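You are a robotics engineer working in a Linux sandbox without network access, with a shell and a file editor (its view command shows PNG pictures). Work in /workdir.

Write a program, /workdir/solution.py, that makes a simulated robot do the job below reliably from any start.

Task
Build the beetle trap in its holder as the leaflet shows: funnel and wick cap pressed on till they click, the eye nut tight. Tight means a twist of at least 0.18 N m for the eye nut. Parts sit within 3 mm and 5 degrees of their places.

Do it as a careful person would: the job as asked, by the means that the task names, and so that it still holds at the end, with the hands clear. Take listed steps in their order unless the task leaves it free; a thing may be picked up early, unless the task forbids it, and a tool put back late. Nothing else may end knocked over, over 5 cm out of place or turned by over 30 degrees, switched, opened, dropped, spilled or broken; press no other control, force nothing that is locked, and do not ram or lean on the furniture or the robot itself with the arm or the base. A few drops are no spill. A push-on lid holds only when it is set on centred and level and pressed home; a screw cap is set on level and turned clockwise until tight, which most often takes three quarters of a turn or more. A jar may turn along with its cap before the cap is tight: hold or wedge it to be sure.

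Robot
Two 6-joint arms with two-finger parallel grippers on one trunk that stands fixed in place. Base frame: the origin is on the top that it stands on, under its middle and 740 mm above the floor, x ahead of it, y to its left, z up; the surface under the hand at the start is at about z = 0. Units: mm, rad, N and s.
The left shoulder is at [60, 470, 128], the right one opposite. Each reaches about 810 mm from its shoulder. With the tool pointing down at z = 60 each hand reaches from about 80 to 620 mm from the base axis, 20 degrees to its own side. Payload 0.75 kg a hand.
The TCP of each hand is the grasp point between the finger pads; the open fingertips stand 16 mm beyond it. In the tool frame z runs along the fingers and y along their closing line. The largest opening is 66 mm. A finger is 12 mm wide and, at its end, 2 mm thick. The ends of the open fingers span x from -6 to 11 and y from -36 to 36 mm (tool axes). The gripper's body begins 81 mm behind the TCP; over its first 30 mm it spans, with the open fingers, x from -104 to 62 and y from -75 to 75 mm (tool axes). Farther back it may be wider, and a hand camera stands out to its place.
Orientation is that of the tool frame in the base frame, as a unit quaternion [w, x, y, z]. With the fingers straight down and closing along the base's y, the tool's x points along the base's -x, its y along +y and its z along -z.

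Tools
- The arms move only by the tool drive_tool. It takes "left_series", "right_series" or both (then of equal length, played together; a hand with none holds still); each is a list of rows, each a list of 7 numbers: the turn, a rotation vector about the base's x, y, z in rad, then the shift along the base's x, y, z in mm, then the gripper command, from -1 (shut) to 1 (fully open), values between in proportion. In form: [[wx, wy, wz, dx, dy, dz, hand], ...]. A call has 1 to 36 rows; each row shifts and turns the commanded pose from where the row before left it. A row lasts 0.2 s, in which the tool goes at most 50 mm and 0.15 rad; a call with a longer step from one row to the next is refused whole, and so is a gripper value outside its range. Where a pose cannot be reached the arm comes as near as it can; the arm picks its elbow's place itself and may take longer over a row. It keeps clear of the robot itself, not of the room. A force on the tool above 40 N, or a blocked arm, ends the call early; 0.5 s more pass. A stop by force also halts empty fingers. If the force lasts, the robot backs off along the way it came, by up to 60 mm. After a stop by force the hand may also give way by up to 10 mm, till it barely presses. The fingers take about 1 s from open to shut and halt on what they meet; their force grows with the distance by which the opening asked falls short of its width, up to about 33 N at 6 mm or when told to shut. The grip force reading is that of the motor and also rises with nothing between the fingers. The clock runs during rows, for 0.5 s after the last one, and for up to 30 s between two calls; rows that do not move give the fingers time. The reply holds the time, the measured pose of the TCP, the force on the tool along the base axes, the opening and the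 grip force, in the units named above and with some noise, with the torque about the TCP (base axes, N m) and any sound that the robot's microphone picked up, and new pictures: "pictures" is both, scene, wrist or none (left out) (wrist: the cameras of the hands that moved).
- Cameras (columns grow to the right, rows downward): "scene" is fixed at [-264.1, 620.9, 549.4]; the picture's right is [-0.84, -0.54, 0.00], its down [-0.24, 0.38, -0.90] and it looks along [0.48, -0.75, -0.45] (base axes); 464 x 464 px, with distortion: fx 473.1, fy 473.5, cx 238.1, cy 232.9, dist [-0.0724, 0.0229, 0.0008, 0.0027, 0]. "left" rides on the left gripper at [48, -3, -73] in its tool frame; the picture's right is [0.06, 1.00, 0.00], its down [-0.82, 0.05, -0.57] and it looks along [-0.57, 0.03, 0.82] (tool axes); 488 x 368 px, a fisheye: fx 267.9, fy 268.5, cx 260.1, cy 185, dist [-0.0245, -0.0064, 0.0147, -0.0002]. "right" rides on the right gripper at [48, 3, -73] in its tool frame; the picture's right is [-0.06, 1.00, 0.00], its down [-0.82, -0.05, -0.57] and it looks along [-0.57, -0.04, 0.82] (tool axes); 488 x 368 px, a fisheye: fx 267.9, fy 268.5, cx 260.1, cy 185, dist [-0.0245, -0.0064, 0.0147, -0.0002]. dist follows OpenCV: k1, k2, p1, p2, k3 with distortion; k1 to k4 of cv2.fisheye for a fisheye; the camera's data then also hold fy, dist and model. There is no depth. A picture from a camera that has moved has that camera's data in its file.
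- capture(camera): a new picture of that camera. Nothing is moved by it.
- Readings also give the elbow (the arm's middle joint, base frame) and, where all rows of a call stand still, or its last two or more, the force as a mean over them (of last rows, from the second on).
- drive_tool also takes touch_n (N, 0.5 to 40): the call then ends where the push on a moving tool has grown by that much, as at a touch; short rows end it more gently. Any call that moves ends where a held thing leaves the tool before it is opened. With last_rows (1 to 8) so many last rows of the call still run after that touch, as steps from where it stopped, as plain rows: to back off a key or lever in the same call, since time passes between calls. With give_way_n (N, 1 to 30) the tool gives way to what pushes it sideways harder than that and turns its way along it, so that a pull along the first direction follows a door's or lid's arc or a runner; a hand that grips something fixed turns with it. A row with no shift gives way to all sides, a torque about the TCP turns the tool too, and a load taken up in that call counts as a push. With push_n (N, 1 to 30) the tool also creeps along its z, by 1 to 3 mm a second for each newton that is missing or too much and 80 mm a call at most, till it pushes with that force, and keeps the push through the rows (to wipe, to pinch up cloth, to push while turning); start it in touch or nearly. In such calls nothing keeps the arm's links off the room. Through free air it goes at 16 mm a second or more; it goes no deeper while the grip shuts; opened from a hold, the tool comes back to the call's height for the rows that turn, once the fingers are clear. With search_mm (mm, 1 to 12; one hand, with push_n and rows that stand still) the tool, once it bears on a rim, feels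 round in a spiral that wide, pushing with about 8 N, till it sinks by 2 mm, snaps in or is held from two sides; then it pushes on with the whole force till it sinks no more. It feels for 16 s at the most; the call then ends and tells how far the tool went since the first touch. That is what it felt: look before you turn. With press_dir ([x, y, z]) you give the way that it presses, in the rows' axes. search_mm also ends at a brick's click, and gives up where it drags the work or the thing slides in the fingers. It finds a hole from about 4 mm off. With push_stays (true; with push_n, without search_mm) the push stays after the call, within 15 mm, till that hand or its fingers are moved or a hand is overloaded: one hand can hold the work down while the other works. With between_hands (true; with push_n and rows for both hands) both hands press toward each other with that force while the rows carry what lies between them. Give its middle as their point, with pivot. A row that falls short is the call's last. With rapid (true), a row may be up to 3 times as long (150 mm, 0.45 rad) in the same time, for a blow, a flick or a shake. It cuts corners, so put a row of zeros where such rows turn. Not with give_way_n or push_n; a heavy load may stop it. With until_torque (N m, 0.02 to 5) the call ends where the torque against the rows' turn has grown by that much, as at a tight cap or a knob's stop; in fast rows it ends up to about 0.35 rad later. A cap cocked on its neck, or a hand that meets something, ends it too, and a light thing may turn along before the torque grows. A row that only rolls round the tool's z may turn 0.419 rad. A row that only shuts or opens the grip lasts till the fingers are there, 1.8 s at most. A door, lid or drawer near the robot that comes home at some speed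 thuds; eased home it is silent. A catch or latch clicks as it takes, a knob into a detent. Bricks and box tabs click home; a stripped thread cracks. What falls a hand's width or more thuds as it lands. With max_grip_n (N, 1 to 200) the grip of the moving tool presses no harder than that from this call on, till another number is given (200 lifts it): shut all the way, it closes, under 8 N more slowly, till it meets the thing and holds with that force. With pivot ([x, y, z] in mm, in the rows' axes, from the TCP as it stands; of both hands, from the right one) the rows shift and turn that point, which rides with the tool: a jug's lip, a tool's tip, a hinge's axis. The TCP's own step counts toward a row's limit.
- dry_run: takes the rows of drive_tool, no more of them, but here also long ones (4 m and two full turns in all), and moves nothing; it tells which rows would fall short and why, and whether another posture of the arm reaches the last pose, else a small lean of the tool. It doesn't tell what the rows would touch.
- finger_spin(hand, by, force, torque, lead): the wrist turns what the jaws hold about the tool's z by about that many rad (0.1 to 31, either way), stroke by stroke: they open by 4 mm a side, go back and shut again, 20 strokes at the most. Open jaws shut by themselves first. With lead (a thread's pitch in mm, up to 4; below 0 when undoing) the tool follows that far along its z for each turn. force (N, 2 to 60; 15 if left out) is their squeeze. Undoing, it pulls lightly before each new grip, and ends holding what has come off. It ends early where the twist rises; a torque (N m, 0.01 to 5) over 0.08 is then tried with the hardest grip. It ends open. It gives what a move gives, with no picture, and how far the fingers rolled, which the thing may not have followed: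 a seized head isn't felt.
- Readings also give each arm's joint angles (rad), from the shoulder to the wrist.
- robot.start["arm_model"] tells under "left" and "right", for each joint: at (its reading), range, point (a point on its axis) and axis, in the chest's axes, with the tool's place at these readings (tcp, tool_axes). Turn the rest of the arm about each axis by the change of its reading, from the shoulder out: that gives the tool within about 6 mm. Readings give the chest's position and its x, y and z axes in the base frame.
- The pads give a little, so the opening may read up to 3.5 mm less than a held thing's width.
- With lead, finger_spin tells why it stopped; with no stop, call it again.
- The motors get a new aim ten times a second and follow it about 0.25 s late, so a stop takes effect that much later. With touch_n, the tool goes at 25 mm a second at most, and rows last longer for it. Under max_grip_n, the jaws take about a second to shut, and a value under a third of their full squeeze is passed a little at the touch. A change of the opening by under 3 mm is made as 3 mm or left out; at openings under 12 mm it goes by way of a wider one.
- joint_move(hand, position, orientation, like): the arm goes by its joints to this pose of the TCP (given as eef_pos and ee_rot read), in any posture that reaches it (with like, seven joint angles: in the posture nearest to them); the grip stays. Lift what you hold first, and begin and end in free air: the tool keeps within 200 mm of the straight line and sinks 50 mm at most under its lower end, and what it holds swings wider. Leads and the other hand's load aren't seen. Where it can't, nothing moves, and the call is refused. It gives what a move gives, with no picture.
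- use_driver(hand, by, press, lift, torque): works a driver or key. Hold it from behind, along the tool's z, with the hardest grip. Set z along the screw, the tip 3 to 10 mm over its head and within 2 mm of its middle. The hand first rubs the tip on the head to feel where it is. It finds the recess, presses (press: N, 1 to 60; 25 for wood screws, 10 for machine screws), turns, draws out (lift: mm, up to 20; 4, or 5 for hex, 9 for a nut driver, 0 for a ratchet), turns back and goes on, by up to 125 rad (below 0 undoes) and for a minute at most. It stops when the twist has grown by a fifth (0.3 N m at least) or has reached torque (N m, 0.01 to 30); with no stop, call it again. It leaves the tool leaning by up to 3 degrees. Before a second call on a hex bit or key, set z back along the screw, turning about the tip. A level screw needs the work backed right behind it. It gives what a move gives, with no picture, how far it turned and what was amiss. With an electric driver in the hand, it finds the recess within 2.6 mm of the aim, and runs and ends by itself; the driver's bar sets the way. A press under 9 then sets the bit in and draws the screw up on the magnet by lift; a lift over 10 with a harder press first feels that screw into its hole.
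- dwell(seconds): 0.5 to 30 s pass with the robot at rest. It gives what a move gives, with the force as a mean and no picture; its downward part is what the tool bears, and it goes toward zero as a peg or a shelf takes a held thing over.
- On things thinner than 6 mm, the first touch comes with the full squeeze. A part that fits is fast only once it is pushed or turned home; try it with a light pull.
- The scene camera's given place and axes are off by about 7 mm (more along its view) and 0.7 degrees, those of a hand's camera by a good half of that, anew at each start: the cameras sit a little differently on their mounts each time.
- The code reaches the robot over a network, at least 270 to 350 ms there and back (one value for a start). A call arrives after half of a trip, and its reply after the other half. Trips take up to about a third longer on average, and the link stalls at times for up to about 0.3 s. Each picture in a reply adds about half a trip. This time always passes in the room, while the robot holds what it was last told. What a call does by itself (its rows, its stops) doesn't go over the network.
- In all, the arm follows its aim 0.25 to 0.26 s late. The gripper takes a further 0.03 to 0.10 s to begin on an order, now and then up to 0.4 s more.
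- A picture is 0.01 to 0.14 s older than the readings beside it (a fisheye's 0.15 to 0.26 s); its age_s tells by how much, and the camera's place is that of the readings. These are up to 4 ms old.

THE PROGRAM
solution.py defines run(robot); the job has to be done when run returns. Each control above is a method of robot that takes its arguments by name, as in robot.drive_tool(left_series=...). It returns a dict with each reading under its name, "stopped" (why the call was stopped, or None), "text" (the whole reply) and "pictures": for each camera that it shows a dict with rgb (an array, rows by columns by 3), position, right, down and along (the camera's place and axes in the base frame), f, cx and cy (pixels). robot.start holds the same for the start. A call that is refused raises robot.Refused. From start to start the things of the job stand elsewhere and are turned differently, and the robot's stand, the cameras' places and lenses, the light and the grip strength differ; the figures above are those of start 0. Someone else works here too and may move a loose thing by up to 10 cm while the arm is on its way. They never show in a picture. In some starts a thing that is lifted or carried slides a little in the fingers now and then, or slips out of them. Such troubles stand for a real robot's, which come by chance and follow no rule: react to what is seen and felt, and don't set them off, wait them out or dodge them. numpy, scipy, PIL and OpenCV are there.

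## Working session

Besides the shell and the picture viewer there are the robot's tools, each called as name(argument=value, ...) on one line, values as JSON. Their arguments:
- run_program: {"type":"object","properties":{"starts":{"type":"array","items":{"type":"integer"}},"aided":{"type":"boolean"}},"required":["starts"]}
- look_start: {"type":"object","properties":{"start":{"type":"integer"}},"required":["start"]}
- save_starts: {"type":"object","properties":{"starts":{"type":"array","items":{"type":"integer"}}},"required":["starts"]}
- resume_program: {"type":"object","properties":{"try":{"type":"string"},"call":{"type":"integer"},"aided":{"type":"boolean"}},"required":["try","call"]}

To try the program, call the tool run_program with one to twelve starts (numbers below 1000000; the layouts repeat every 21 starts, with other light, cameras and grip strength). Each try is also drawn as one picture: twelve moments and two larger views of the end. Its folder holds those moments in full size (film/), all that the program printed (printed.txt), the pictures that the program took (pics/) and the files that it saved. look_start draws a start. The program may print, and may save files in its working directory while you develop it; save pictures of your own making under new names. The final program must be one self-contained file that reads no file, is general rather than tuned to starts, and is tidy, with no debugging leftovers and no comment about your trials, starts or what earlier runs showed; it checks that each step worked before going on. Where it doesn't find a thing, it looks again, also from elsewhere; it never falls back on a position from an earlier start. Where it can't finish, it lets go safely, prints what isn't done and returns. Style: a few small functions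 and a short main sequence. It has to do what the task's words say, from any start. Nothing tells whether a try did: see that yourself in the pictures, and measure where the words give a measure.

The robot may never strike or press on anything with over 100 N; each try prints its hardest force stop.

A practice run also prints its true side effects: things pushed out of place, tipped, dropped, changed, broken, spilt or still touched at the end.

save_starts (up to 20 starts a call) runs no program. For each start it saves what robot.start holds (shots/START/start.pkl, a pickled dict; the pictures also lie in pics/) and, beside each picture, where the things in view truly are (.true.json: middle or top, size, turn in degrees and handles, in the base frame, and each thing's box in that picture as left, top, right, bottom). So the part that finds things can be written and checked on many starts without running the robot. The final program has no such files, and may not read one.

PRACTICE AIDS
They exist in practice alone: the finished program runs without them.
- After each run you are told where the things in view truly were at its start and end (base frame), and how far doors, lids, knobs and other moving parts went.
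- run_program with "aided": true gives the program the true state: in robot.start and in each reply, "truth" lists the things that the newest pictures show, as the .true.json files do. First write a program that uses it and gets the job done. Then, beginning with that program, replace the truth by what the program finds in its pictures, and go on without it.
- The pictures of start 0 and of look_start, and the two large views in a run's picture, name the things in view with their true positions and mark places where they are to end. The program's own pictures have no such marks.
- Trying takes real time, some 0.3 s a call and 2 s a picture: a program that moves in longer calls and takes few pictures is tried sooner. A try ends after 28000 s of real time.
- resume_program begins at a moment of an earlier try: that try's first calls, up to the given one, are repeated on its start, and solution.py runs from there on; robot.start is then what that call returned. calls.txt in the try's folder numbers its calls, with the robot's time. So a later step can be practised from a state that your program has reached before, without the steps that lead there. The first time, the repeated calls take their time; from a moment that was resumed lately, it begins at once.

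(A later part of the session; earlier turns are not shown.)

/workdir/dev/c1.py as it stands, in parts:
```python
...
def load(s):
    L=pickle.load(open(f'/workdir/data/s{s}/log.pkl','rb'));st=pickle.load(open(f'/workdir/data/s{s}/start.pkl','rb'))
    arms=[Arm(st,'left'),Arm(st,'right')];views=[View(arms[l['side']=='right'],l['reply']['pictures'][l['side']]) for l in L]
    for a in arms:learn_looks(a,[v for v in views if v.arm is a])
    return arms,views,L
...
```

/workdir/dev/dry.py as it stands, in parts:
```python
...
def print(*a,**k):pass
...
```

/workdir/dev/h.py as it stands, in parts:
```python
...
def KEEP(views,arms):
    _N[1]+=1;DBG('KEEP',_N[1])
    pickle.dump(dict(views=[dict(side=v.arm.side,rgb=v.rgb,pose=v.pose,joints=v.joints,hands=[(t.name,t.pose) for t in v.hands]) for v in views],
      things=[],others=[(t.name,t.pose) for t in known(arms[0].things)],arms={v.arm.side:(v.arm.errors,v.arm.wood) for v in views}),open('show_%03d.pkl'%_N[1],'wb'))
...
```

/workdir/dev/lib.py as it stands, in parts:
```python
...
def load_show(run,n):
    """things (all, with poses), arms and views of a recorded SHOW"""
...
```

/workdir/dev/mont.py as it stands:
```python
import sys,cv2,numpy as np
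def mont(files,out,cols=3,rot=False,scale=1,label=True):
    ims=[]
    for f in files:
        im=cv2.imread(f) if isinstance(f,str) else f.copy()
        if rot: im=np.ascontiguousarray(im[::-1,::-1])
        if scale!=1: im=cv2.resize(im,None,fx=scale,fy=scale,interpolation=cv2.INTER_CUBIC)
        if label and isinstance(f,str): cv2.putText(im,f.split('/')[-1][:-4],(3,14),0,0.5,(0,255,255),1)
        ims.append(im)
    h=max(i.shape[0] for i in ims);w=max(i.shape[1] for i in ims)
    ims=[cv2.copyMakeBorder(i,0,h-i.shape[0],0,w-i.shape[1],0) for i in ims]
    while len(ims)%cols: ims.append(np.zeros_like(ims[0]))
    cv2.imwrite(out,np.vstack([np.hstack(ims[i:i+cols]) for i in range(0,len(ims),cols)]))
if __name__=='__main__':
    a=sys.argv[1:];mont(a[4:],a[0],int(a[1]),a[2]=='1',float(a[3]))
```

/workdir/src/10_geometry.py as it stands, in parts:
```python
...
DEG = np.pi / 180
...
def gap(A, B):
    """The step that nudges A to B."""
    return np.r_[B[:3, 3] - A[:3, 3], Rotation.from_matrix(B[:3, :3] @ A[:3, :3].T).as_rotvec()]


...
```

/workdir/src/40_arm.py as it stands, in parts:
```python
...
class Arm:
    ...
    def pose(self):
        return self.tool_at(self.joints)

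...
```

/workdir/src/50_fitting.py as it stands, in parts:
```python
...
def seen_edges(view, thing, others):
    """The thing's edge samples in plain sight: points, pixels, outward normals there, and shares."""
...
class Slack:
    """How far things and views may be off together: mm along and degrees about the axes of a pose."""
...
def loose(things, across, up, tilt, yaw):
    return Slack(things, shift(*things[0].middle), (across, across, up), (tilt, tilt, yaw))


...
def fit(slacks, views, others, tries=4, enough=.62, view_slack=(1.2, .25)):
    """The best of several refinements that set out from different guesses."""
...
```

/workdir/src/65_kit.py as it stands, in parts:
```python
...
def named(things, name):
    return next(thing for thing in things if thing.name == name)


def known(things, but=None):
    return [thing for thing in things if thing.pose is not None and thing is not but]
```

View /workdir/m.png

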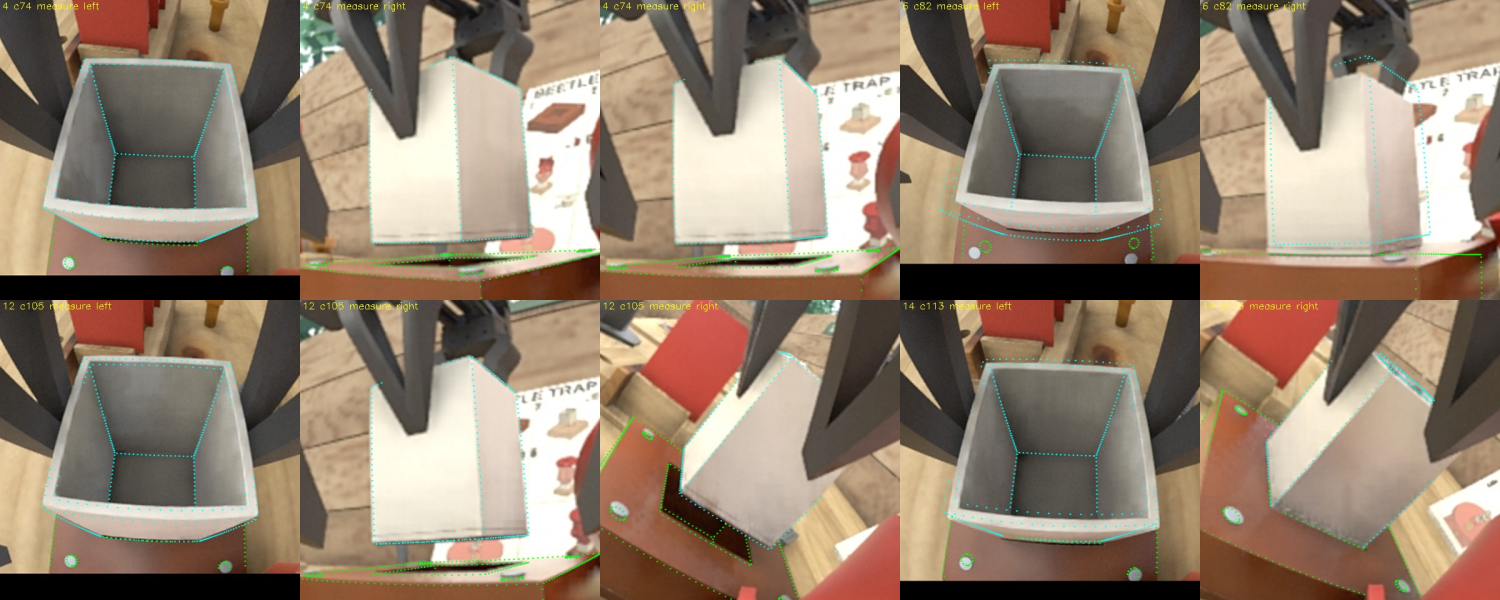

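```bash
cd /workdir && export OMP_NUM_THREADS=1 OPENBLAS_NUM_THREADS=1; cat > dev/g1.py <<'EOF'
exec(open('/workdir/dev/lib.py').read())
run='031_start21'
arms,things,views,own=load_show(run,6);d=pickle.load(open(f'/workdir/runs/{run}/show_005.pkl','rb'))
P=dict(d['others']+d['things']);jar,H=named(things,'jar'),named(things,'holder');print('saved',gap(P['jar'],jar.pose)*[1,1,1,57,57,57],gap(P['holder'],H.pose)*[1,1,1,57,57,57])
print(np.linalg.svd(jar.pose[:3,:3])[1],np.linalg.svd(H.pose[:3,:3])[1])
tool=P['palm']
ap=Slack.apply
def apply(s,step):
    if abs(step).max()>2:print('   big',[getattr(m,'name','view') for m in s.members],step)
    ap(s,step)
Slack.apply=apply
for k in range(4):
    jar.pose,H.pose=P['jar'],P['holder']
    sl=[Slack([jar],tool,(3,.5,3),(.5,3,.5)),loose([H],1.5,1,.7,1),Slack([jar,views[0]],tool,2,.5)]
    print(fit(sl,views,known(things)+own).values(),gap(P['jar'],jar.pose)*[1,1,1,57,57,57],gap(P['holder'],H.pose)*[1,1,1,57,57,57])
EOF
python dev/g1.py
```

```text
saved [ 0.83 -4.29  6.77 -0.46 -0.03 -0.11] [ 0.12  7.33 -1.94  0.01  5.78  3.39]
[1. 1. 1.] [1. 1. 1.]
   big ['jar', 'view'] [ 0.33 -0.37 -0.72  3.68 -3.15 -0.89]
   big ['jar', 'view'] [ 0.4  -0.18 -0.65  4.44 -2.78 -1.13]
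   big ['jar', 'view'] [ 0.37 -0.32 -0.75  2.33 -3.74 -1.07]
   big ['jar', 'view'] [-0.04  0.17 -0.57  0.52  2.22  0.39]
   big ['holder'] [ 0.08  0.02 -0.46 -0.19  2.65 -0.  ]
   big ['jar'] [-2.71 -1.89 -0.17 -0.42  0.21  0.22]
   big ['holder'] [ 2.12 -1.11 -0.38  2.04  0.65  0.66]
   big ['holder'] [-0.44  0.73 -1.04 -3.06  2.86 -1.91]
   big ['jar', 'view'] [ 1.74 -0.75 -1.16  1.14 -4.18 -0.88]
   big ['holder'] [ 0.01  0.28 -1.04 -0.65  3.56  0.21]
dict_values([np.float64(0.8147466909979846), np.float64(0.4975978114740147)]) [-1.03 -1.06  5.43 -0.11 -0.12  0.24] [-0.32  2.14 -2.23 -0.16  5.79  1.3 ]
   big ['jar', 'view'] [ 0.33 -0.37 -0.72  3.68 -3.15 -0.89]
   big ['holder'] [ 1.13  1.36 -1.2  -1.05  2.86  1.11]
   big ['jar', 'view'] [ 0.33 -0.11 -0.9   2.67 -2.77 -1.01]
   big ['holder'] [-0.48 -0.29 -0.56 -0.44  3.04 -0.28]
   big ['holder'] [-0.12 -0.18  1.06  1.37 -3.92 -0.23]
   big ['holder'] [ 0.87  2.21 -0.89 -0.21  0.89  2.2 ]
   big ['jar', 'view'] [ 0.46 -0.59 -0.67  3.93 -2.29 -0.97]
   big ['holder'] [ 1.05  1.2  -1.61 -1.53  5.47  1.72]
   big ['jar', 'view'] [ 0.01 -0.57 -1.39  3.44 -1.87 -0.73]
   big ['holder'] [-0.55 -0.24 -0.33  0.61  2.17  0.3 ]
dict_values([np.float64(0.8167691958526294), np.float64(0.5128948558883237)]) [ 1.71  0.49  4.24 -0.01 -0.38  0.4 ] [-3.99  0.55 -2.93 -0.16  5.92  0.6 ]
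   big ['jar', 'view'] [ 0.33 -0.37 -0.72  3.68 -3.15 -0.89]
   big ['holder'] [ 1.12  1.26 -0.89 -0.59  2.01  1.75]
   big ['jar', 'view'] [ 0.23 -0.43 -0.77  2.55 -2.6  -1.08]
   big ['holder'] [ 0.87  1.36 -1.34 -0.61  2.19  3.12]
   big ['jar', 'view'] [ 0.22 -0.45 -0.95  3.77 -2.05 -0.93]
   big ['holder'] [-0.13 -0.51 -0.29  0.45  2.32 -0.83]
   big ['holder'] [ 1.39  0.97 -1.03 -0.75  1.67  2.8 ]
   big ['jar', 'view'] [-0.11 -0.9  -0.63  1.53 -2.72 -1.36]
dict_values([np.float64(0.816554618477856), np.float64(0.5043698957311498)]) [-0.88 -0.03  5.51  0.01 -0.37  0.26] [ 1.93  0.99 -2.51 -0.21  5.86 -0.83]
   big ['jar', 'view'] [ 0.33 -0.37 -0.72  3.68 -3.15 -0.89]
   big ['holder'] [ 1.82  2.01 -1.31 -0.73  4.22  1.73]
   big ['jar', 'view'] [ 0.07  0.17 -0.87  4.95 -0.21 -1.28]
   big ['holder'] [ 0.69  1.11 -0.66  0.06  3.01  1.19]
   big ['holder'] [-1.79 -2.53  0.21 -0.4   0.02 -2.94]
   big ['jar'] [ 1.22 -1.22 -1.97  0.49  2.04 -0.8 ]
   big ['holder'] [ 1.85  1.29 -1.18 -1.23  4.65  1.34]
   big ['jar', 'view'] [-0.85 -1.01 -1.01 -0.16 -2.4  -1.12]
   big ['view'] [-0.19  1.24 -2.41 -1.63 -0.66 -1.68]
   big ['holder'] [ 0.37  0.26 -0.78  0.67  3.57  0.21]
   big ['jar', 'view'] [ 0.71  1.22 -1.04  0.59  2.21  0.69]
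   big ['holder'] [ 0.77  1.22 -0.88 -2.36  4.13  0.3 ]
   big ['jar', 'view'] [ 0.27 -0.28 -0.9   2.2  -1.84 -1.08]
   big ['holder'] [-0.3  -0.01 -0.7  -0.56  3.02 -0.08]
   big ['holder'] [-0.35 -0.17  0.64  0.42 -2.   -0.02]
dict_values([np.float64(0.8171657176627242), np.float64(0.5068574950294676)]) [ 1.61 -0.55  4.63 -0.01 -0.39  0.37] [-4.08 -0.48 -2.49 -0.09  5.8   0.59]
```

```bash
cd /workdir && export OMP_NUM_THREADS=1 OPENBLAS_NUM_THREADS=1; cat > dev/g1.py <<'EOF'
exec(open('/workdir/dev/lib.py').read())
run='031_start21'
arms,things,views,own=load_show(run,6);d=pickle.load(open(f'/workdir/runs/{run}/show_005.pkl','rb'))
P=dict(d['others']+d['things']);jar,H=named(things,'jar'),named(things,'holder');tool=P['palm']
jar.pose,H.pose=P['jar'],P['holder'];print(H.pose, views[1].joints/DEG,views[1].pose)
def draw():
    out=[]
    for v in views:
        home=v.pose;v.pose=getattr(v,'fitted',home);im=np.ascontiguousarray(v.rgb[...,::-1]);im=cv2.resize(im,None,fx=1.5,fy=1.5)
        for t,c in((jar,(255,255,0)),(H,(0,255,0))):
            for p in seen_edges(v,t,known(things)+own+list(v.hands))[1]:cv2.circle(im,tuple(int((x+.5)*12-4) for x in p),6,c,-1,cv2.LINE_AA,3)
        v.pose=home;out.append(im)
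    return np.hstack(out)
a=draw()
sl=[Slack([jar],tool,(3,.5,3),(.5,3,.5)),loose([H],1.5,1,.7,1),Slack([jar,views[0]],tool,2,.5)]
print(fit(sl,views,known(things)+own,tries=1).values(),gap(P['jar'],jar.pose)*[1,1,1,57,57,57],gap(P['holder'],H.pose)*[1,1,1,57,57,57])
cv2.imwrite('m.png',np.vstack([a,draw()]))
EOF
python dev/g1.py
```

```text
[[  1.    -0.01  -0.   285.19]
 [  0.01   1.     0.   -37.9 ]
 [  0.    -0.     1.    -0.78]
 [  0.     0.     0.     1.  ]] [  91.95   13.47  136.28 -101.19   53.14  144.54] [[  -0.52   -0.12    0.85  123.6 ]
 [   0.85   -0.13    0.51 -140.  ]
 [   0.05    0.98    0.17   48.27]
 [   0.      0.      0.      1.  ]]
dict_values([np.float64(0.8149760608170017), np.float64(0.3854772756666574)]) [-0.29 -0.27  1.04 -0.06  0.15  0.23] [1.36 1.28 0.01 0.15 0.33 0.57]
```

View /workdir/m.png

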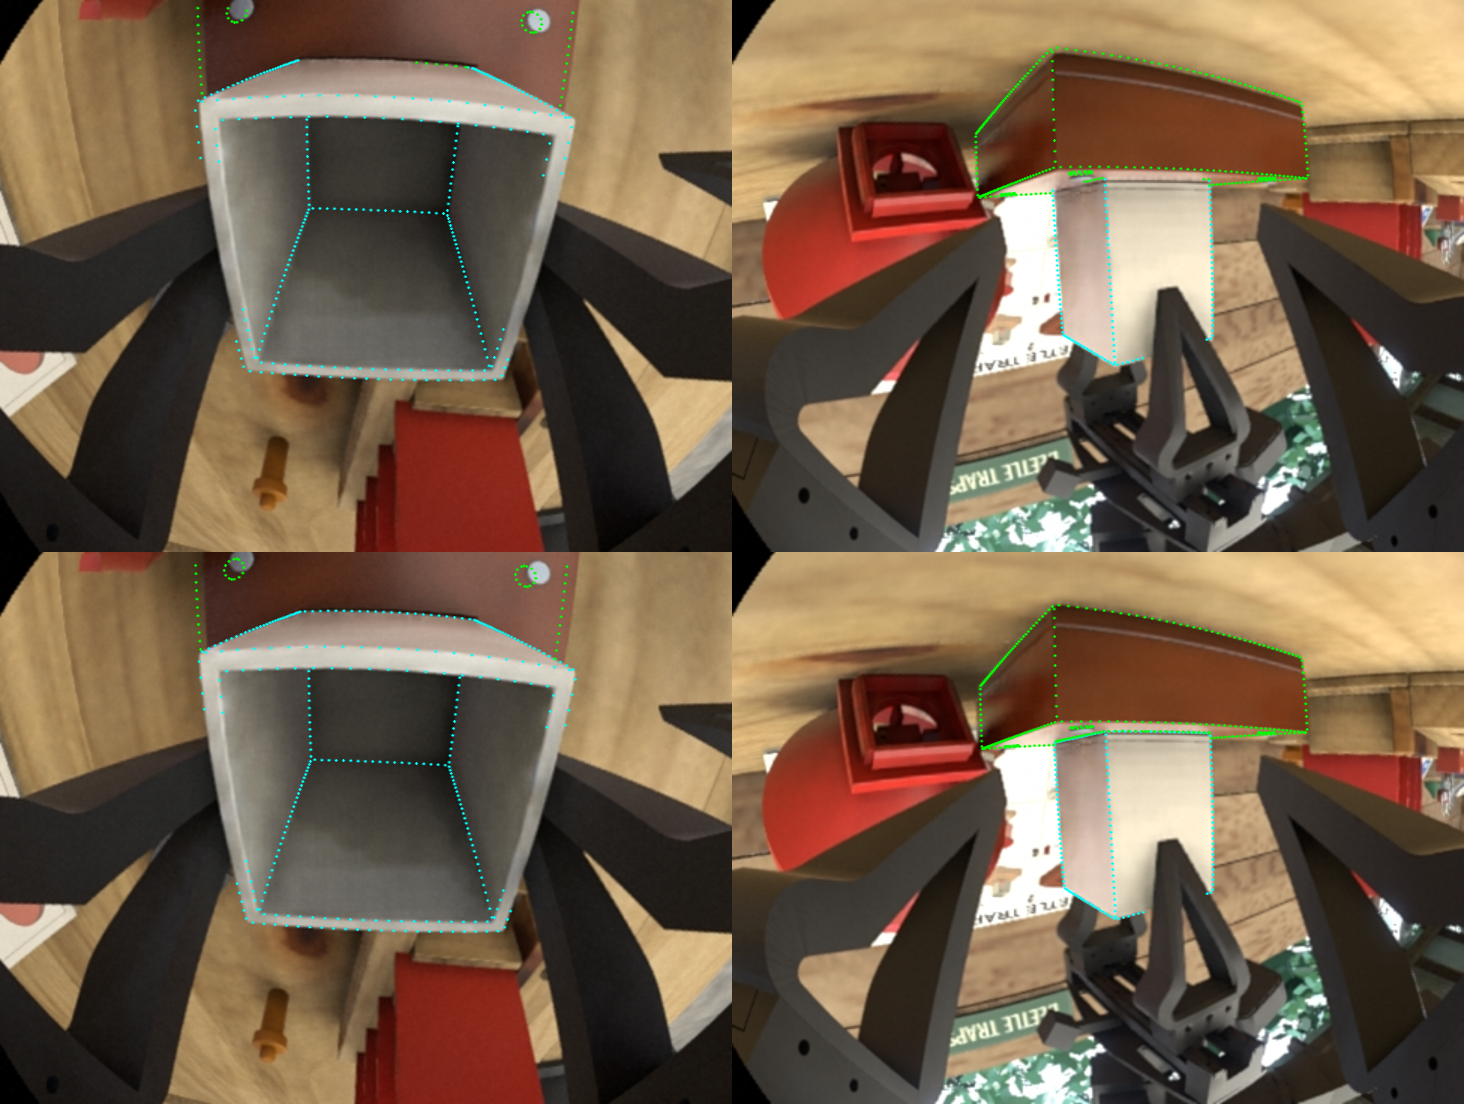

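```bash
cd /workdir && cat > dev/lg.sh <<'EOF'
#!/bin/bash
# lg.sh RUN from to [extra exclude regexp]
awk -v a=$2 -v b=$3 '{n=substr($1,2)+0} /^c[0-9]/&&n>=a&&n<=b' /workdir/runs/$1/dbg.txt | grep -vE "^c[0-9]+ (take|relaxed|KEEP|${4:-zzz})" | sed -E 's/False \[0.0 0.0 0.0 0.0 0.0 0.0\]//; s/-0\.0/0/g; s/0\.0 /0 /g; s/; the commanded.*//; s/\(the readings.*//' | cut -c1-150
EOF
chmod +x dev/lg.sh; echo == 23; dev/lg.sh 031_start23 57 400 "follow|grip"; echo == 26;  dev/lg.sh 031_start26 57 400 "follow|grip"
```

```text
== 23
c59 recheck jar 0.79 [1.0 0.3 -0.8 0 -0.2 -0.1]
c68 hold jar 0.72  53.10
c73 measure jar 0.77 0.54 [-0.7 -0.4 0.1 0.1 0.4 0.0] now [0.1 -2.1 40 -0.3 0.6 -0.1]
c79 press 4 [-0.1 -0.4 1.1 0 0 0.1] [0 0.9 10.0]
c86 measure jar 0.77 0.59 [0 -0.2 0.2 -0.2 0 -0.1] now [0 -0.5 1.0 -0.2 0 0.0]
c86 CHECKPOINT jar t=235 real=424 cpu=90
c86 over table strainer left [167.5 23.6 0.0]
c90 recheck strainer 0.80 [0 -0.7 -0.5 0.1 0.4 0.4]
c98 hold strainer 0.70  8.50
c101 set down [-1.0 -0.4 -0.7 -0.1 -0.1 0.1]
c103 moves strainer ('right', 0)
c106 recheck strainer 0.69 [-1.2 0.8 0.1 0.2 -0.1 -0.5]
c115 hold strainer 0.72  8.50
c120 measure strainer 0.64 0.81 [0.9 0.2 -1.3 -0.2 -0.6 0] now [0.8 -0.7 82.9 -0.1 -0.7 -0.2]
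c126 press 4 [0.3 -1.6 0.7 -0.3 -0.2 -0.2] [2.5 3.0 15.1]
c134 measure strainer 0.39 0.79 [-5.1 -0.7 -0.5 -1.2 4.8 -0.5] now [-4.8 -2.3 0.1 -1.5 4.6 -0.6]
c141 measure strainer 0.43 0.81 [1.4 -0.3 0.4 -0.5 -1.2 -0.2] now [-3.5 -2.6 0.5 -1.9 3.4 -0.9]
c141 CHECKPOINT strainer t=383 real=605 cpu=119
c141 moves funnel ('right', 0)
c145 recheck funnel 0.70 [0.9 -0.1 0.1 -0.2 -0.4 -0.1]
c154 hold funnel 0.68  20.50
c157 measure funnel 0.69 0.79 [-2.0 1.4 0.2 0 -0.3 -0.4] now [-4.2 -0.6 18.9 -0.6 0.2 -0.3]
c162 press 10 [0 0.7 1.1 0.2 0.2 -0.3] [1.1 2.3 14.8]
c163 SOUND heard: snap
c163 press 21 [-0.6 1.4 0.4 0.1 -0.1 -0.2] [2.6 6.6 28.0]
c170 measure funnel 0.71 0.72 [0 -0.7 0.1 -0.4 -0.2 0.2] now [-0.7 0.8 0.4 -0.3 -0.3 0.0]
c170 CHECKPOINT funnel t=489 real=675 cpu=122
c170 moves fin 1 ('right', 5)
c174 recheck fin 1 0.58 [0 0.5 -0.2 -0.2 0.4 -0.5]
c183 hold fin 1 0.54 0.61 [-1.1 0 7.2 -0.1 0.4 -0.8] 1.80
c187 measure fin 1 0.73 0.78 [1.4 -1.2 0.4 0.1 -0.1 0.0] now [17.0 -2.8 39.2 -0.1 2.5 0.2]
c196 press 4 [-0.1 0.7 -0.3 0 0 0.0] [1.5 2.4 9.3]
c203 measure fin 1 0.74 0.73 [-0.9 -0.6 -0.1 0.1 0 -0.3] now [-1.1 0.2 -0.6 0.1 0.1 -0.3]
c203 CHECKPOINT fin1 t=576 real=756 cpu=127
c203 moves fin 2 ('right', 25)
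c206 recheck fin 2 0.65 [-1.8 5.0 -1.8 2.8 -0.2 -0.1]
c216 hold fin 2 0.00 0.10 [31.5 -5.3 16.6 -0.6 15.7 7.5] 1.80
c223 measure fin 2 0.75 0.72 0.76 [7.1 -0.3 1.6 0 -2.9 0.1] now [21.1 0.8 40.1 0.2 -0.4 0]
c232 press 4 [0.6 -0.8 0.4 -0.1 -0.2 -0.1] [0 1.9 6.2]
c239 measure fin 2 0.74 0.61 0.76 [-4.2 7.3 0.5 3.0 2.0 0.5] now [-3.4 5.7 0.1 2.7 1.7 0.1]
c248 measure fin 2 0.67 0.70 0.76 [4.2 -0.3 -0.8 0 -2.0 -0.3] now [0.8 5.4 -0.7 2.7 -0.4 -0.2]
c248 TROUBLE the fin 2 does not sit as it should
c248 moves fin 2 ('right', 5)
c252 recheck fin 2 0.83 [4.5 0.3 0 -0.1 -2.6 -0.2]
c261 hold fin 2 0.73  1.80
c266 measure fin 2 0.74 0.06 0.12 [1.5 -2.0 4.8 -0.2 -2.2 2.1] now [17.8 -3.1 42.2 -0.2 0.4 2.0]
c266 TROUBLE the fin 2 does not show as it should in the hand
c266 moves fin 2 ('right', 4)
c271 hold fin 2 0.71  1.80
c275 measure fin 2 0.72 0.08 0.17 [-3.6 2.5 1.7 -0.8 -1.7 5.1] now [11.4 2.8 36.7 -0.7 1.1 4.8]
c275 TROUBLE the fin 2 does not show as it should in the hand
c276 STOPPED stopped in row 14 (right hand): the force on the tool changed by as much as was asked
c277 SOUND heard: thud
c278 TROUBLE the fin 2 was let go
c281 Traceback (most recent call last):
== 26
c59 recheck jar 0.88 [0.9 -0.1 -0.9 0.2 -0.1 -0.1]
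c68 hold jar 0.80  53.10
c73 measure jar 0.79 0.49 [-0.2 -0.2 0.8 -0.3 -0.3 -0.4] now [0.3 0.4 42.2 -0.2 -0.4 -0.6]
c79 press 4 [0.5 -0.4 0.5 0.3 -0.4 -0.2] [4.1 5.9 16.3]
c86 measure jar 0.79 0.55 [-0.9 -1.3 0.3 -0.7 0.7 0.2] now [0.5 -0.6 0.9 -0.1 0.1 0.1]
c86 CHECKPOINT jar t=241 real=382 cpu=61
c86 moves strainer ('right', 0)
c90 recheck strainer 0.79 [-0.9 -0.4 -0.3 0.4 -0.1 -0.4]
c99 hold strainer 0.74  8.70
c104 measure strainer 0.59 0.77 [0.4 1.3 0.6 0.5 0 0.2] now [0.5 1.4 86.2 0.4 0.1 0.2]
c110 press 4 [-0.9 0 0.9 0.1 0.3 0.1] [3.8 3.9 17.7]
c118 measure strainer 0.38 0.83 [2.4 -1.2 -1.1 -1.3 -2.1 -1.0] now [1.2 -0.9 -0.2 -1.2 -1.9 -0.8]
c118 CHECKPOINT strainer t=337 real=503 cpu=79
c118 moves funnel ('right', 30)
c122 recheck funnel 0.76 [-0.1 -0.2 -0.2 0.3 0.2 -0.1]
c131 hold funnel 0.70  20.70
c136 measure funnel 0.65 0.78 [2.1 -0.8 0.1 1.4 0.4 -0.2] now [3.1 -1.6 22.0 1.2 0.2 0]
c141 press 10 [-0.3 0.1 1.5 -0.1 0.1 0.5] [-1.5 -0.8 12.0]
c142 SOUND heard: snap
c142 press 21 [0.6 1.3 0.1 0.3 0.2 0.6] [1.3 4.2 20.6]
c149 measure funnel 0.74 0.75 [-0.2 -1.8 -0.1 -0.1 0.1 -1.1] now [0.3 -0.2 0.1 0.1 0.3 -0.4]
c149 CHECKPOINT funnel t=440 real=608 cpu=85
c149 moves fin 1 ('left', 40) ('right', 5)
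c152 recheck fin 1 0.54 [-0.8 0.4 0.9 0.1 0.5 -0.1]
c160 hold fin 1 0.70  1.80
c163 recheck fin 1 0.82 [1.1 0.7 0.2 0.5 0.1 0.0]
c175 hold fin 1 0.63  1.80
c180 measure fin 1 0.77 0.69 [3.8 -1.9 0 0.6 0 -0.8] now [19.4 -2.2 36.9 0.3 2.8 -0.9]
c189 press 4 [-0.5 0.2 0.4 0.2 -0.1 -0.1] [-3.3 -4.5 2.8]
c196 measure fin 1 0.89 0.74 [0.1 -1.3 -1.1 -0.9 0 0.4] now [-0.2 -0.6 -0.9 -0.6 -0.1 0.3]
c196 CHECKPOINT fin1 t=569 real=730 cpu=95
c196 moves fin 2 ('left', 25)
c199 recheck fin 2 0.78 [0.9 0.3 -1.0 0.1 -0.1 0.1]
c208 hold fin 2 0.00 0.74 [-14.9 -2.2 -10.8 0.4 6.4 6.1] 1.80
c214 measure fin 2 0.16 0.71 0.58 [-7.9 -7.4 -5.4 -1.2 4.4 -1.1] now [26.1 -9.9 32.1 -4.0 12.9 -6.1]
c214 TROUBLE the fin 2 does not show as it should in the hand
c214 TROUBLE no hand can bring the fin 2 to its place
c214 TROUBLE no hand can bring the fin 2 to its place
c215 STOPPED stopped in row 9 (left hand): the force on the tool changed by as much as was asked
c217 TROUBLE the fin 2 was let go
c217 Traceback (most recent call last):
```

```bash
cd /workdir && wc -l src/*.py dev/*.py && cat src/00_head.py src/10_geometry.py src/20_shapes.py src/25_parts.py
```

```text
    12 src/00_head.py
    97 src/10_geometry.py
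   123 src/20_shapes.py
    44 src/25_parts.py
    39 src/30_kinematics.py
   219 src/40_arm.py
   107 src/45_calibration.py
   136 src/50_fitting.py
    90 src/55_search.py
   171 src/60_planning.py
    81 src/65_kit.py
   124 src/70_finding.py
   258 src/75_handling.py
   219 src/80_joining.py
    72 src/82_nut.py
    93 src/90_main.py
    64 dev/ba.py
   112 dev/base0.py
    78 dev/c1.py
    11 dev/crop.py
    16 dev/d2.py
    49 dev/dry.py
    10 dev/f1.py
    13 dev/f2.py
     5 dev/f3.py
    17 dev/f4.py
    59 dev/fitk.py
     4 dev/full.py
    17 dev/g1.py
    72 dev/h.py
     7 dev/j1.py
    21 dev/k1.py
    10 dev/k2.py
    16 dev/lf.py
    72 dev/lib.py
    10 dev/logm.py
    20 dev/m1.py
    21 dev/m2.py
    17 dev/m3.py
    13 dev/m4.py
    28 dev/m5.py
    11 dev/m6.py
    26 dev/m7.py
    79 dev/meas.py
    20 dev/mkcal.py
     6 dev/mkworld.py
    15 dev/mont.py
    25 dev/p1.py
    11 dev/p2.py
    15 dev/p3.py
    12 dev/p4.py
     8 dev/p5.py
    12 dev/p6.py
    37 dev/pick_survey.py
     7 dev/r1.py
    15 dev/r10.py
    14 dev/r11.py
    11 dev/r12.py
    15 dev/r13.py
    18 dev/r2.py
    20 dev/r3.py
    21 dev/r4.py
    25 dev/r5.py
     9 dev/r6.py
     8 dev/r7.py
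    14 dev/r8.py
    32 dev/r9.py
    15 dev/rect.py
    35 dev/s1.py
    41 dev/sfm.py
    13 dev/sh.py
     3 dev/sub.py
     3 dev/t1.py
    32 dev/t2.py
    27 dev/t3.py
    14 dev/t4.py
     9 dev/t5.py
    14 dev/t6.py
     5 dev/t7.py
     6 dev/t8.py
     9 dev/vm.py
    30 dev/x1.py
    27 dev/x2.py
    21 dev/x3.py
    26 dev/x4.py
    18 dev/x5.py
    21 dev/xbase.py
  3502 total
import collections
import contextlib
import functools
import itertools
import re

import cv2
import numpy as np
from scipy.spatial import cKDTree
from scipy.spatial.transform import Rotation


# ---------------------------------------------------------------- geometry
# Poses are 4 x 4 matrices, lengths mm, angles rad unless a name says degrees.

X_AXIS, Y_AXIS, Z_AXIS = np.eye(3)
DEG = np.pi / 180
RANDOM = np.random.default_rng(1)


def unit(v):
    v = np.asarray(v, float)
    return v / (np.linalg.norm(v, axis=-1, keepdims=True) + 1e-12)


def ramp(value, none, full):
    return np.clip((value - none) / (full - none), 0, 1)


def shift(x=0., y=0., z=0.):
    T = np.eye(4)
    T[:3, 3] = x, y, z
    return T


def turn(rotvec):
    T = np.eye(4)
    T[:3, :3] = cv2.Rodrigues(np.array(rotvec, float))[0]
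    return T


def about(axis, degrees):
    return turn(axis * degrees * DEG)


def frame(x, z, origin):
    """The pose whose z axis is z and whose x axis is as near to x as can be."""
    z = unit(z)
    y = unit(np.cross(z, x))
    T = shift(*origin)
    T[:3, :3] = np.array([np.cross(y, z), y, z]).T
    return T


def inv(T):
    out = np.eye(4)
    out[:3, :3] = T[:3, :3].T
    out[:3, 3] = -T[:3, :3].T @ T[:3, 3]
    return out


def carry(T, points):
    return np.asarray(points, float) @ T[:3, :3].T + T[:3, 3]


def nudge(T, step):
    """T shifted by step[:3] and turned about its own origin by step[3:], both in base axes."""
    out = turn(step[3:]) @ T
    out[:3, 3] = T[:3, 3] + step[:3]
    return out


def gap(A, B):
    """The step that nudges A to B."""
    return np.r_[B[:3, 3] - A[:3, 3], Rotation.from_matrix(B[:3, :3] @ A[:3, :3].T).as_rotvec()]


def apart(A, B):
    """Distance (mm) and angle (degrees) between two poses."""
    step = gap(A, B)
    return np.linalg.norm(step[:3]), np.linalg.norm(step[3:]) / DEG


def tilt_of(T):
    return np.arccos(np.clip(T[2, 2], -1, 1)) / DEG


class Lens:
    """A hand camera's fisheye."""

    def __init__(self, picture):
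        self.f = np.array([picture["f"], picture["fy"]])
        self.c = np.array([picture["cx"], picture["cy"]])
        self.poly = np.r_[np.array(picture["dist"])[::-1], 1.]
        self.size = picture["rgb"].shape[:2]
        self.blind = cv2.morphologyEx(np.uint8(picture["rgb"].max(2) < 3), cv2.MORPH_OPEN, np.ones((3, 3), np.uint8))

    def pixels(self, points):
        r = np.hypot(points[..., 0], points[..., 1]) + 1e-9
        a = np.minimum(np.arctan2(r, points[..., 2]), 1.5)
        return points[..., :2] * (a * np.polyval(self.poly, a * a) / r)[..., None] * self.f + self.c

    def rays(self, pixels):
        m = (np.asarray(pixels, float) - self.c) / self.f
        a = d = np.linalg.norm(m, axis=-1) + 1e-9
        for _ in range(5):
            a = d / np.polyval(self.poly, a * a)
        return np.concatenate([m * (np.sin(a) / d)[..., None], np.cos(a)[..., None]], -1)



# ---------------------------------------------------------------- shapes

def lathe(profile, sides=32, at=np.eye(4)):
    """Rings of a solid of revolution about z; profile holds (radius, z), counterclockwise.

    With four sides it is square, and the radius is half its width.
    """
    a = (np.arange(sides) + .5) * 2 * np.pi / sides
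    grow = 1 / np.cos(np.pi / sides) if sides == 4 else 1 + (np.pi / sides) ** 2 / 3
    circle = np.c_[np.cos(a), np.sin(a)] * grow
    return carry(at, [np.c_[circle * r, np.full(sides, z)] for r, z in profile])


def rod(radius, z0, z1, sides=24, at=np.eye(4)):
    return lathe([(0, z0), (radius, z0), (radius, z1), (0, z1)], sides, at)


def loft(rings, at=np.eye(4)):
    """Closes a stack of counterclockwise, star-shaped rings at both ends."""
    rings = np.array(rings, float)
    return carry(at, [0 * rings[0] + rings[0].mean(0), *rings, 0 * rings[0] + rings[-1].mean(0)])


def slab(outline, z0, z1, at=np.eye(4)):
    return loft([[(x, y, z) for x, y in outline] for z in (z0, z1)], at)


def taper(*levels, at=np.eye(4)):
    """A solid through rectangles (x0, x1, y0, y1, z), from the lowest z up."""
    return loft([[(x0, y0, z), (x1, y0, z), (x1, y1, z), (x0, y1, z)] for x0, x1, y0, y1, z in levels], at)


def box(x0, x1, y0, y1, z0, z1, at=np.eye(4)):
    return taper((x0, x1, y0, y1, z0), (x0, x1, y0, y1, z1), at=at)


QUARTERS = [about(Z_AXIS, 90 * k) for k in range(4)]


def spread(points, count):
    """So many of the points, as far from each other as may be."""
    chosen, distance = [], np.full(len(points), np.inf)
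    for _ in range(count):
        chosen.append(points[distance.argmax()])
        distance = np.minimum(distance, ((points - chosen[-1]) ** 2).sum(1))
    return np.array(chosen)


class Shape:
    """Triangles, edge samples and surface samples of a union of solids."""

    def __init__(self, solids, step=3., holes=()):
        triangles, edges = [], []
        for a in solids:
            b = np.roll(a, -1, 1)
            quads = np.stack([a[:-1], b[:-1], b[1:], a[1:]], 2)
            triangles += [quads[:, :, k].reshape(-1, 3, 3) for k in ([0, 1, 2], [0, 2, 3])]
            n = unit(np.cross(b[1:] - a[:-1], a[1:] - b[:-1]))
            edges += [np.stack([a[1:-1], b[1:-1], n[:-1], n[1:]], 2).reshape(-1, 4, 3),
                      np.stack([b[:-1], b[1:], n, np.roll(n, -1, 1)], 2).reshape(-1, 4, 3)]
        t = np.concatenate(triangles)
        normal = np.cross(t[:, 1] - t[:, 0], t[:, 2] - t[:, 0])
        area = np.linalg.norm(normal, axis=1) / 2
        self.triangles, self.facing = t[area > 1e-6], unit(normal[area > 1e-6])
        self.middle = (t.min((0, 1)) + t.max((0, 1))) / 2
        self.radius = np.linalg.norm(t - self.middle, axis=2).max()
        self._sample_edges(np.concatenate(edges), step)
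        self._sample_surface(area[area > 1e-6], 1.7 * step)
        self._sample_halo(holes)

    def _sample_edges(self, e, step):
        length = np.linalg.norm(e[:, 1] - e[:, 0], axis=1)
        bend = (e[:, 2] * e[:, 3]).sum(1)
        keep = (length > 1e-3) & (bend < .9999)
        e, length, bend = e[keep], length[keep], bend[keep]
        count = np.maximum(1, np.round(length / step)).astype(int)
        k = np.repeat(np.arange(len(e)), count)
        along = np.concatenate([(np.arange(c) + .5) / c for c in count])[:, None]
        self.points = e[k, 0] + (e[k, 1] - e[k, 0]) * along
        self.tangents = unit(e[k, 1] - e[k, 0])
        self.sides = e[k, 2:]
        self.crease = bend[k] < .8
        self.share = np.minimum(1, (length / count)[k] / step)

    def _sample_surface(self, area, cell):
        rng = np.random.default_rng(0)
        k = rng.choice(len(area), int(3 * area.sum() / cell ** 2) + 100, p=area / area.sum())
        self.skin = np.einsum("nk,nkd->nd", rng.dirichlet([1, 1, 1], len(k)), self.triangles[k])
        self.skin_facing = self.facing[k]
        cloud = np.r_[self.points[self.crease], self.skin]
        self.cloud = cloud[np.unique(np.round(cloud / cell), axis=0, return_index=True)[1]]

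    def _sample_halo(self, holes):
        """Evenly spread points just within the shape, and some way outside it."""
        margin = np.clip(.15 * self.radius, 4.5, 16)
        self.core = spread(self.skin - self.skin_facing, 50)
        around = self.skin + margin * self.skin_facing
        around = around[cKDTree(self.skin).query(around)[0] > .9 * margin]
        self.halo = np.array([*spread(around, 70 - len(holes)), *holes])

    def hides(self, eye, points):
        """Which of the points this shape hides from the eye (all in the shape's axes)."""
        hidden = np.zeros(len(points), bool)
        rays, middle = points - eye, self.middle - eye
        near = np.nonzero(np.linalg.norm(np.cross(unit(rays), middle), axis=1) < self.radius)[0]
        t = self.triangles - eye
        depth = (t[:, 0] * self.facing).sum(1)
        t, facing, depth = t[depth < 0], self.facing[depth < 0], depth[depth < 0]
        rays = rays[near].astype(np.float32)
        inside = np.ones((len(rays), len(t)), bool)
        for k in range(3):
            inside &= rays @ np.cross(t[:, k], t[:, k - 1]).astype(np.float32).T > 0
        i, j = np.nonzero(inside)
        hidden[near[i[(rays[i] * facing[j]).sum(1) - depth[j] < -.1]]] = True
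        return hidden

    def outline(self, eye):
        """Indices of the edge samples that show from the eye."""
        front = np.einsum("nkd,nd->nk", self.sides, eye - self.points) > 0
        k = np.nonzero((front[:, 0] != front[:, 1]) | (self.crease & front[:, 0]))[0]
        return k[~self.hides(eye, self.points[k] + .1 * self.sides[k].sum(1))]


# ---------------------------------------------------------------- the parts, and the hand

HOLDER = Shape([lathe([(0, 0), (60, 0), (60, 36), (27.7, 36), (27.7, 8), (0, 8)], 4)]
               + [rod(3.5, 36, 36.3, 12, Q @ shift(46, 46)) for Q in QUARTERS])
JAR = Shape([lathe([(0, 0), (27, 0), (27, 75), (24, 75), (24, 3), (0, 3)], 4)], 2.5)
STRAINER = Shape([rod(22.5, 7.5, 10.3, 4), rod(4.7, 10.3, 58, 16)]
                 + [rod(2.3, 0, 7.5, 4, Q @ shift(17.7, 17.7)) for Q in QUARTERS], 2.)
FUNNEL = Shape([lathe([(19, 0), (23, 0), (23, 8.5), (28.6, 8.5), (28.6, 14.5), (19, 14.5), (19, 0)], 4),
                lathe([(20, 14.5), (67.8, 60), (67.8, 72), (62.6, 72), (62.6, 60), (17, 15.5), (20, 14.5)], 40),
                rod(4.8, 24, 180, 4), rod(3, 180, 198, 12)]
               + [box(1.9, 10.3, 1.9, 10.3, 24, 168, Q) for Q in QUARTERS]
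               + [box(62, 69, y, y + 3, 72, 78, Q) for Q in QUARTERS for y in (-5, 2)])
FIN = Shape([slab([(-33, 0), (-7, 0), (23.5, 23), (23.5, 29.5), (33, 29.5), (33, 121.5), (30.5, 124), (-33, 124)],
                  -1.5, 1.5, about(X_AXIS, 90))], 2.5)
SLOTS = (-67.5, -22.5, 22.5, 67.5)
FIN_TOPS = Shape([box(-33, 33, y - 1.5, y + 1.5, 44, 132) for y in SLOTS], 4.)
ROOF = Shape([lathe([(0, 0), (78.7, 0), (78.7, 12), (16, 12), (16, 24), (0, 24)], 48),
              rod(5.2, 24, 24.05, 4), rod(9.5, 12, 12.05, 24, shift(30, -30))], 2.5,
             holes=rod(4, 11, 12, 16, shift(30, -30))[2])
NUT = Shape([rod(10, 0, 18.5), lathe([(12.8 + 3.1 * np.cos(a), 3.1 * np.sin(a)) for a in np.arange(14) * np.pi / 6],
                                     12, shift(z=32.5) @ about(X_AXIS, 90) @ about(Z_AXIS, 15))], 1.5)
VIAL = Shape([lathe([(0, 0), (8, 0), (8, 41), (13, 41), (13, 49.5), (5.2, 49.5), (5.2, 60), (0, 60)], 24)], 1.5)
CAP = Shape([lathe([(0, 0), (11, 0), (11, 14.6), (2.7, 14.6), (2.7, 19), (0, 19)], 24)], 1.5)
RACK = Shape([box(-94, -46, -95, 95, 0, 30), box(-46, -35, -95, 95, 0, 44), box(-35, 27, -95, 95, 0, 8),
              box(27, 46, -95, 95, 0, 37), rod(9, 30, 30.05, 16, shift(-72, -51))]
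             + [box(-35, 35, y + side - 2, y + side + 2, 8, 44) for y in SLOTS for side in (-4, 4)], 4.)
LEAFLET = Shape([taper((-96, -92, -210, 210, 0), (92, 96, -210, 210, 265))], 8.)
LEAFLET.core = np.array([(-96 + .72 * z, y, z) for y in range(-200, 201, 25) for z in (8, 20, 60)])
LEAFLET.halo = np.array([(x, y, 1) for x in (-105, -125) for y in range(-200, 201, 40)]
                        + [(-96 + .72 * z, y, z) for y in (-220, -240, 220, 240) for z in (1, 10, 20, 30)])
MAST_FOOT = Shape([rod(48, 0, 50), rod(34, 50, 120)], 6.)
MAST = Shape([rod(24, 0, 600, 12, shift(z=100) @ about(Y_AXIS, -13))], 8.)
ARM_FOOT = Shape([rod(110, 0, 20, 16), rod(68, 20, 170, 16)], 8.)

FINGER_LEVELS = [(-21, 25, 6, 23, -85), (-27, 32, 5.5, 23, -66), (-24, 30, 4.5, 22.5, -48),
                 (-19, 22, 3, 20, -35), (-1.5, 9, 0, 1.5, 15.5)]
FINGERS = [Shape([taper(*FINGER_LEVELS)]),
           Shape([taper(*[(x0, x1, -y1, -y0, z) for x0, x1, y0, y1, z in FINGER_LEVELS])])]
PALM = Shape([box(-25, 28, -75, 75, -101, -81), box(20, 66, -12, 12, -94, -74), box(-120, -20, -23, 23, -140, -96),
              box(-40, 20, -23, 23, -140, -88), box(-42, 42, -42, 42, -240, -140)], 7.)
FORE_LINK = Shape([box(-30, 270, -35, 35, -30, 30)], 12.)
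UPPER_LINK = Shape([box(-25, 25, -35, 35, 120, 330), box(25, 90, -35, 35, 270, 330)], 12.)
```

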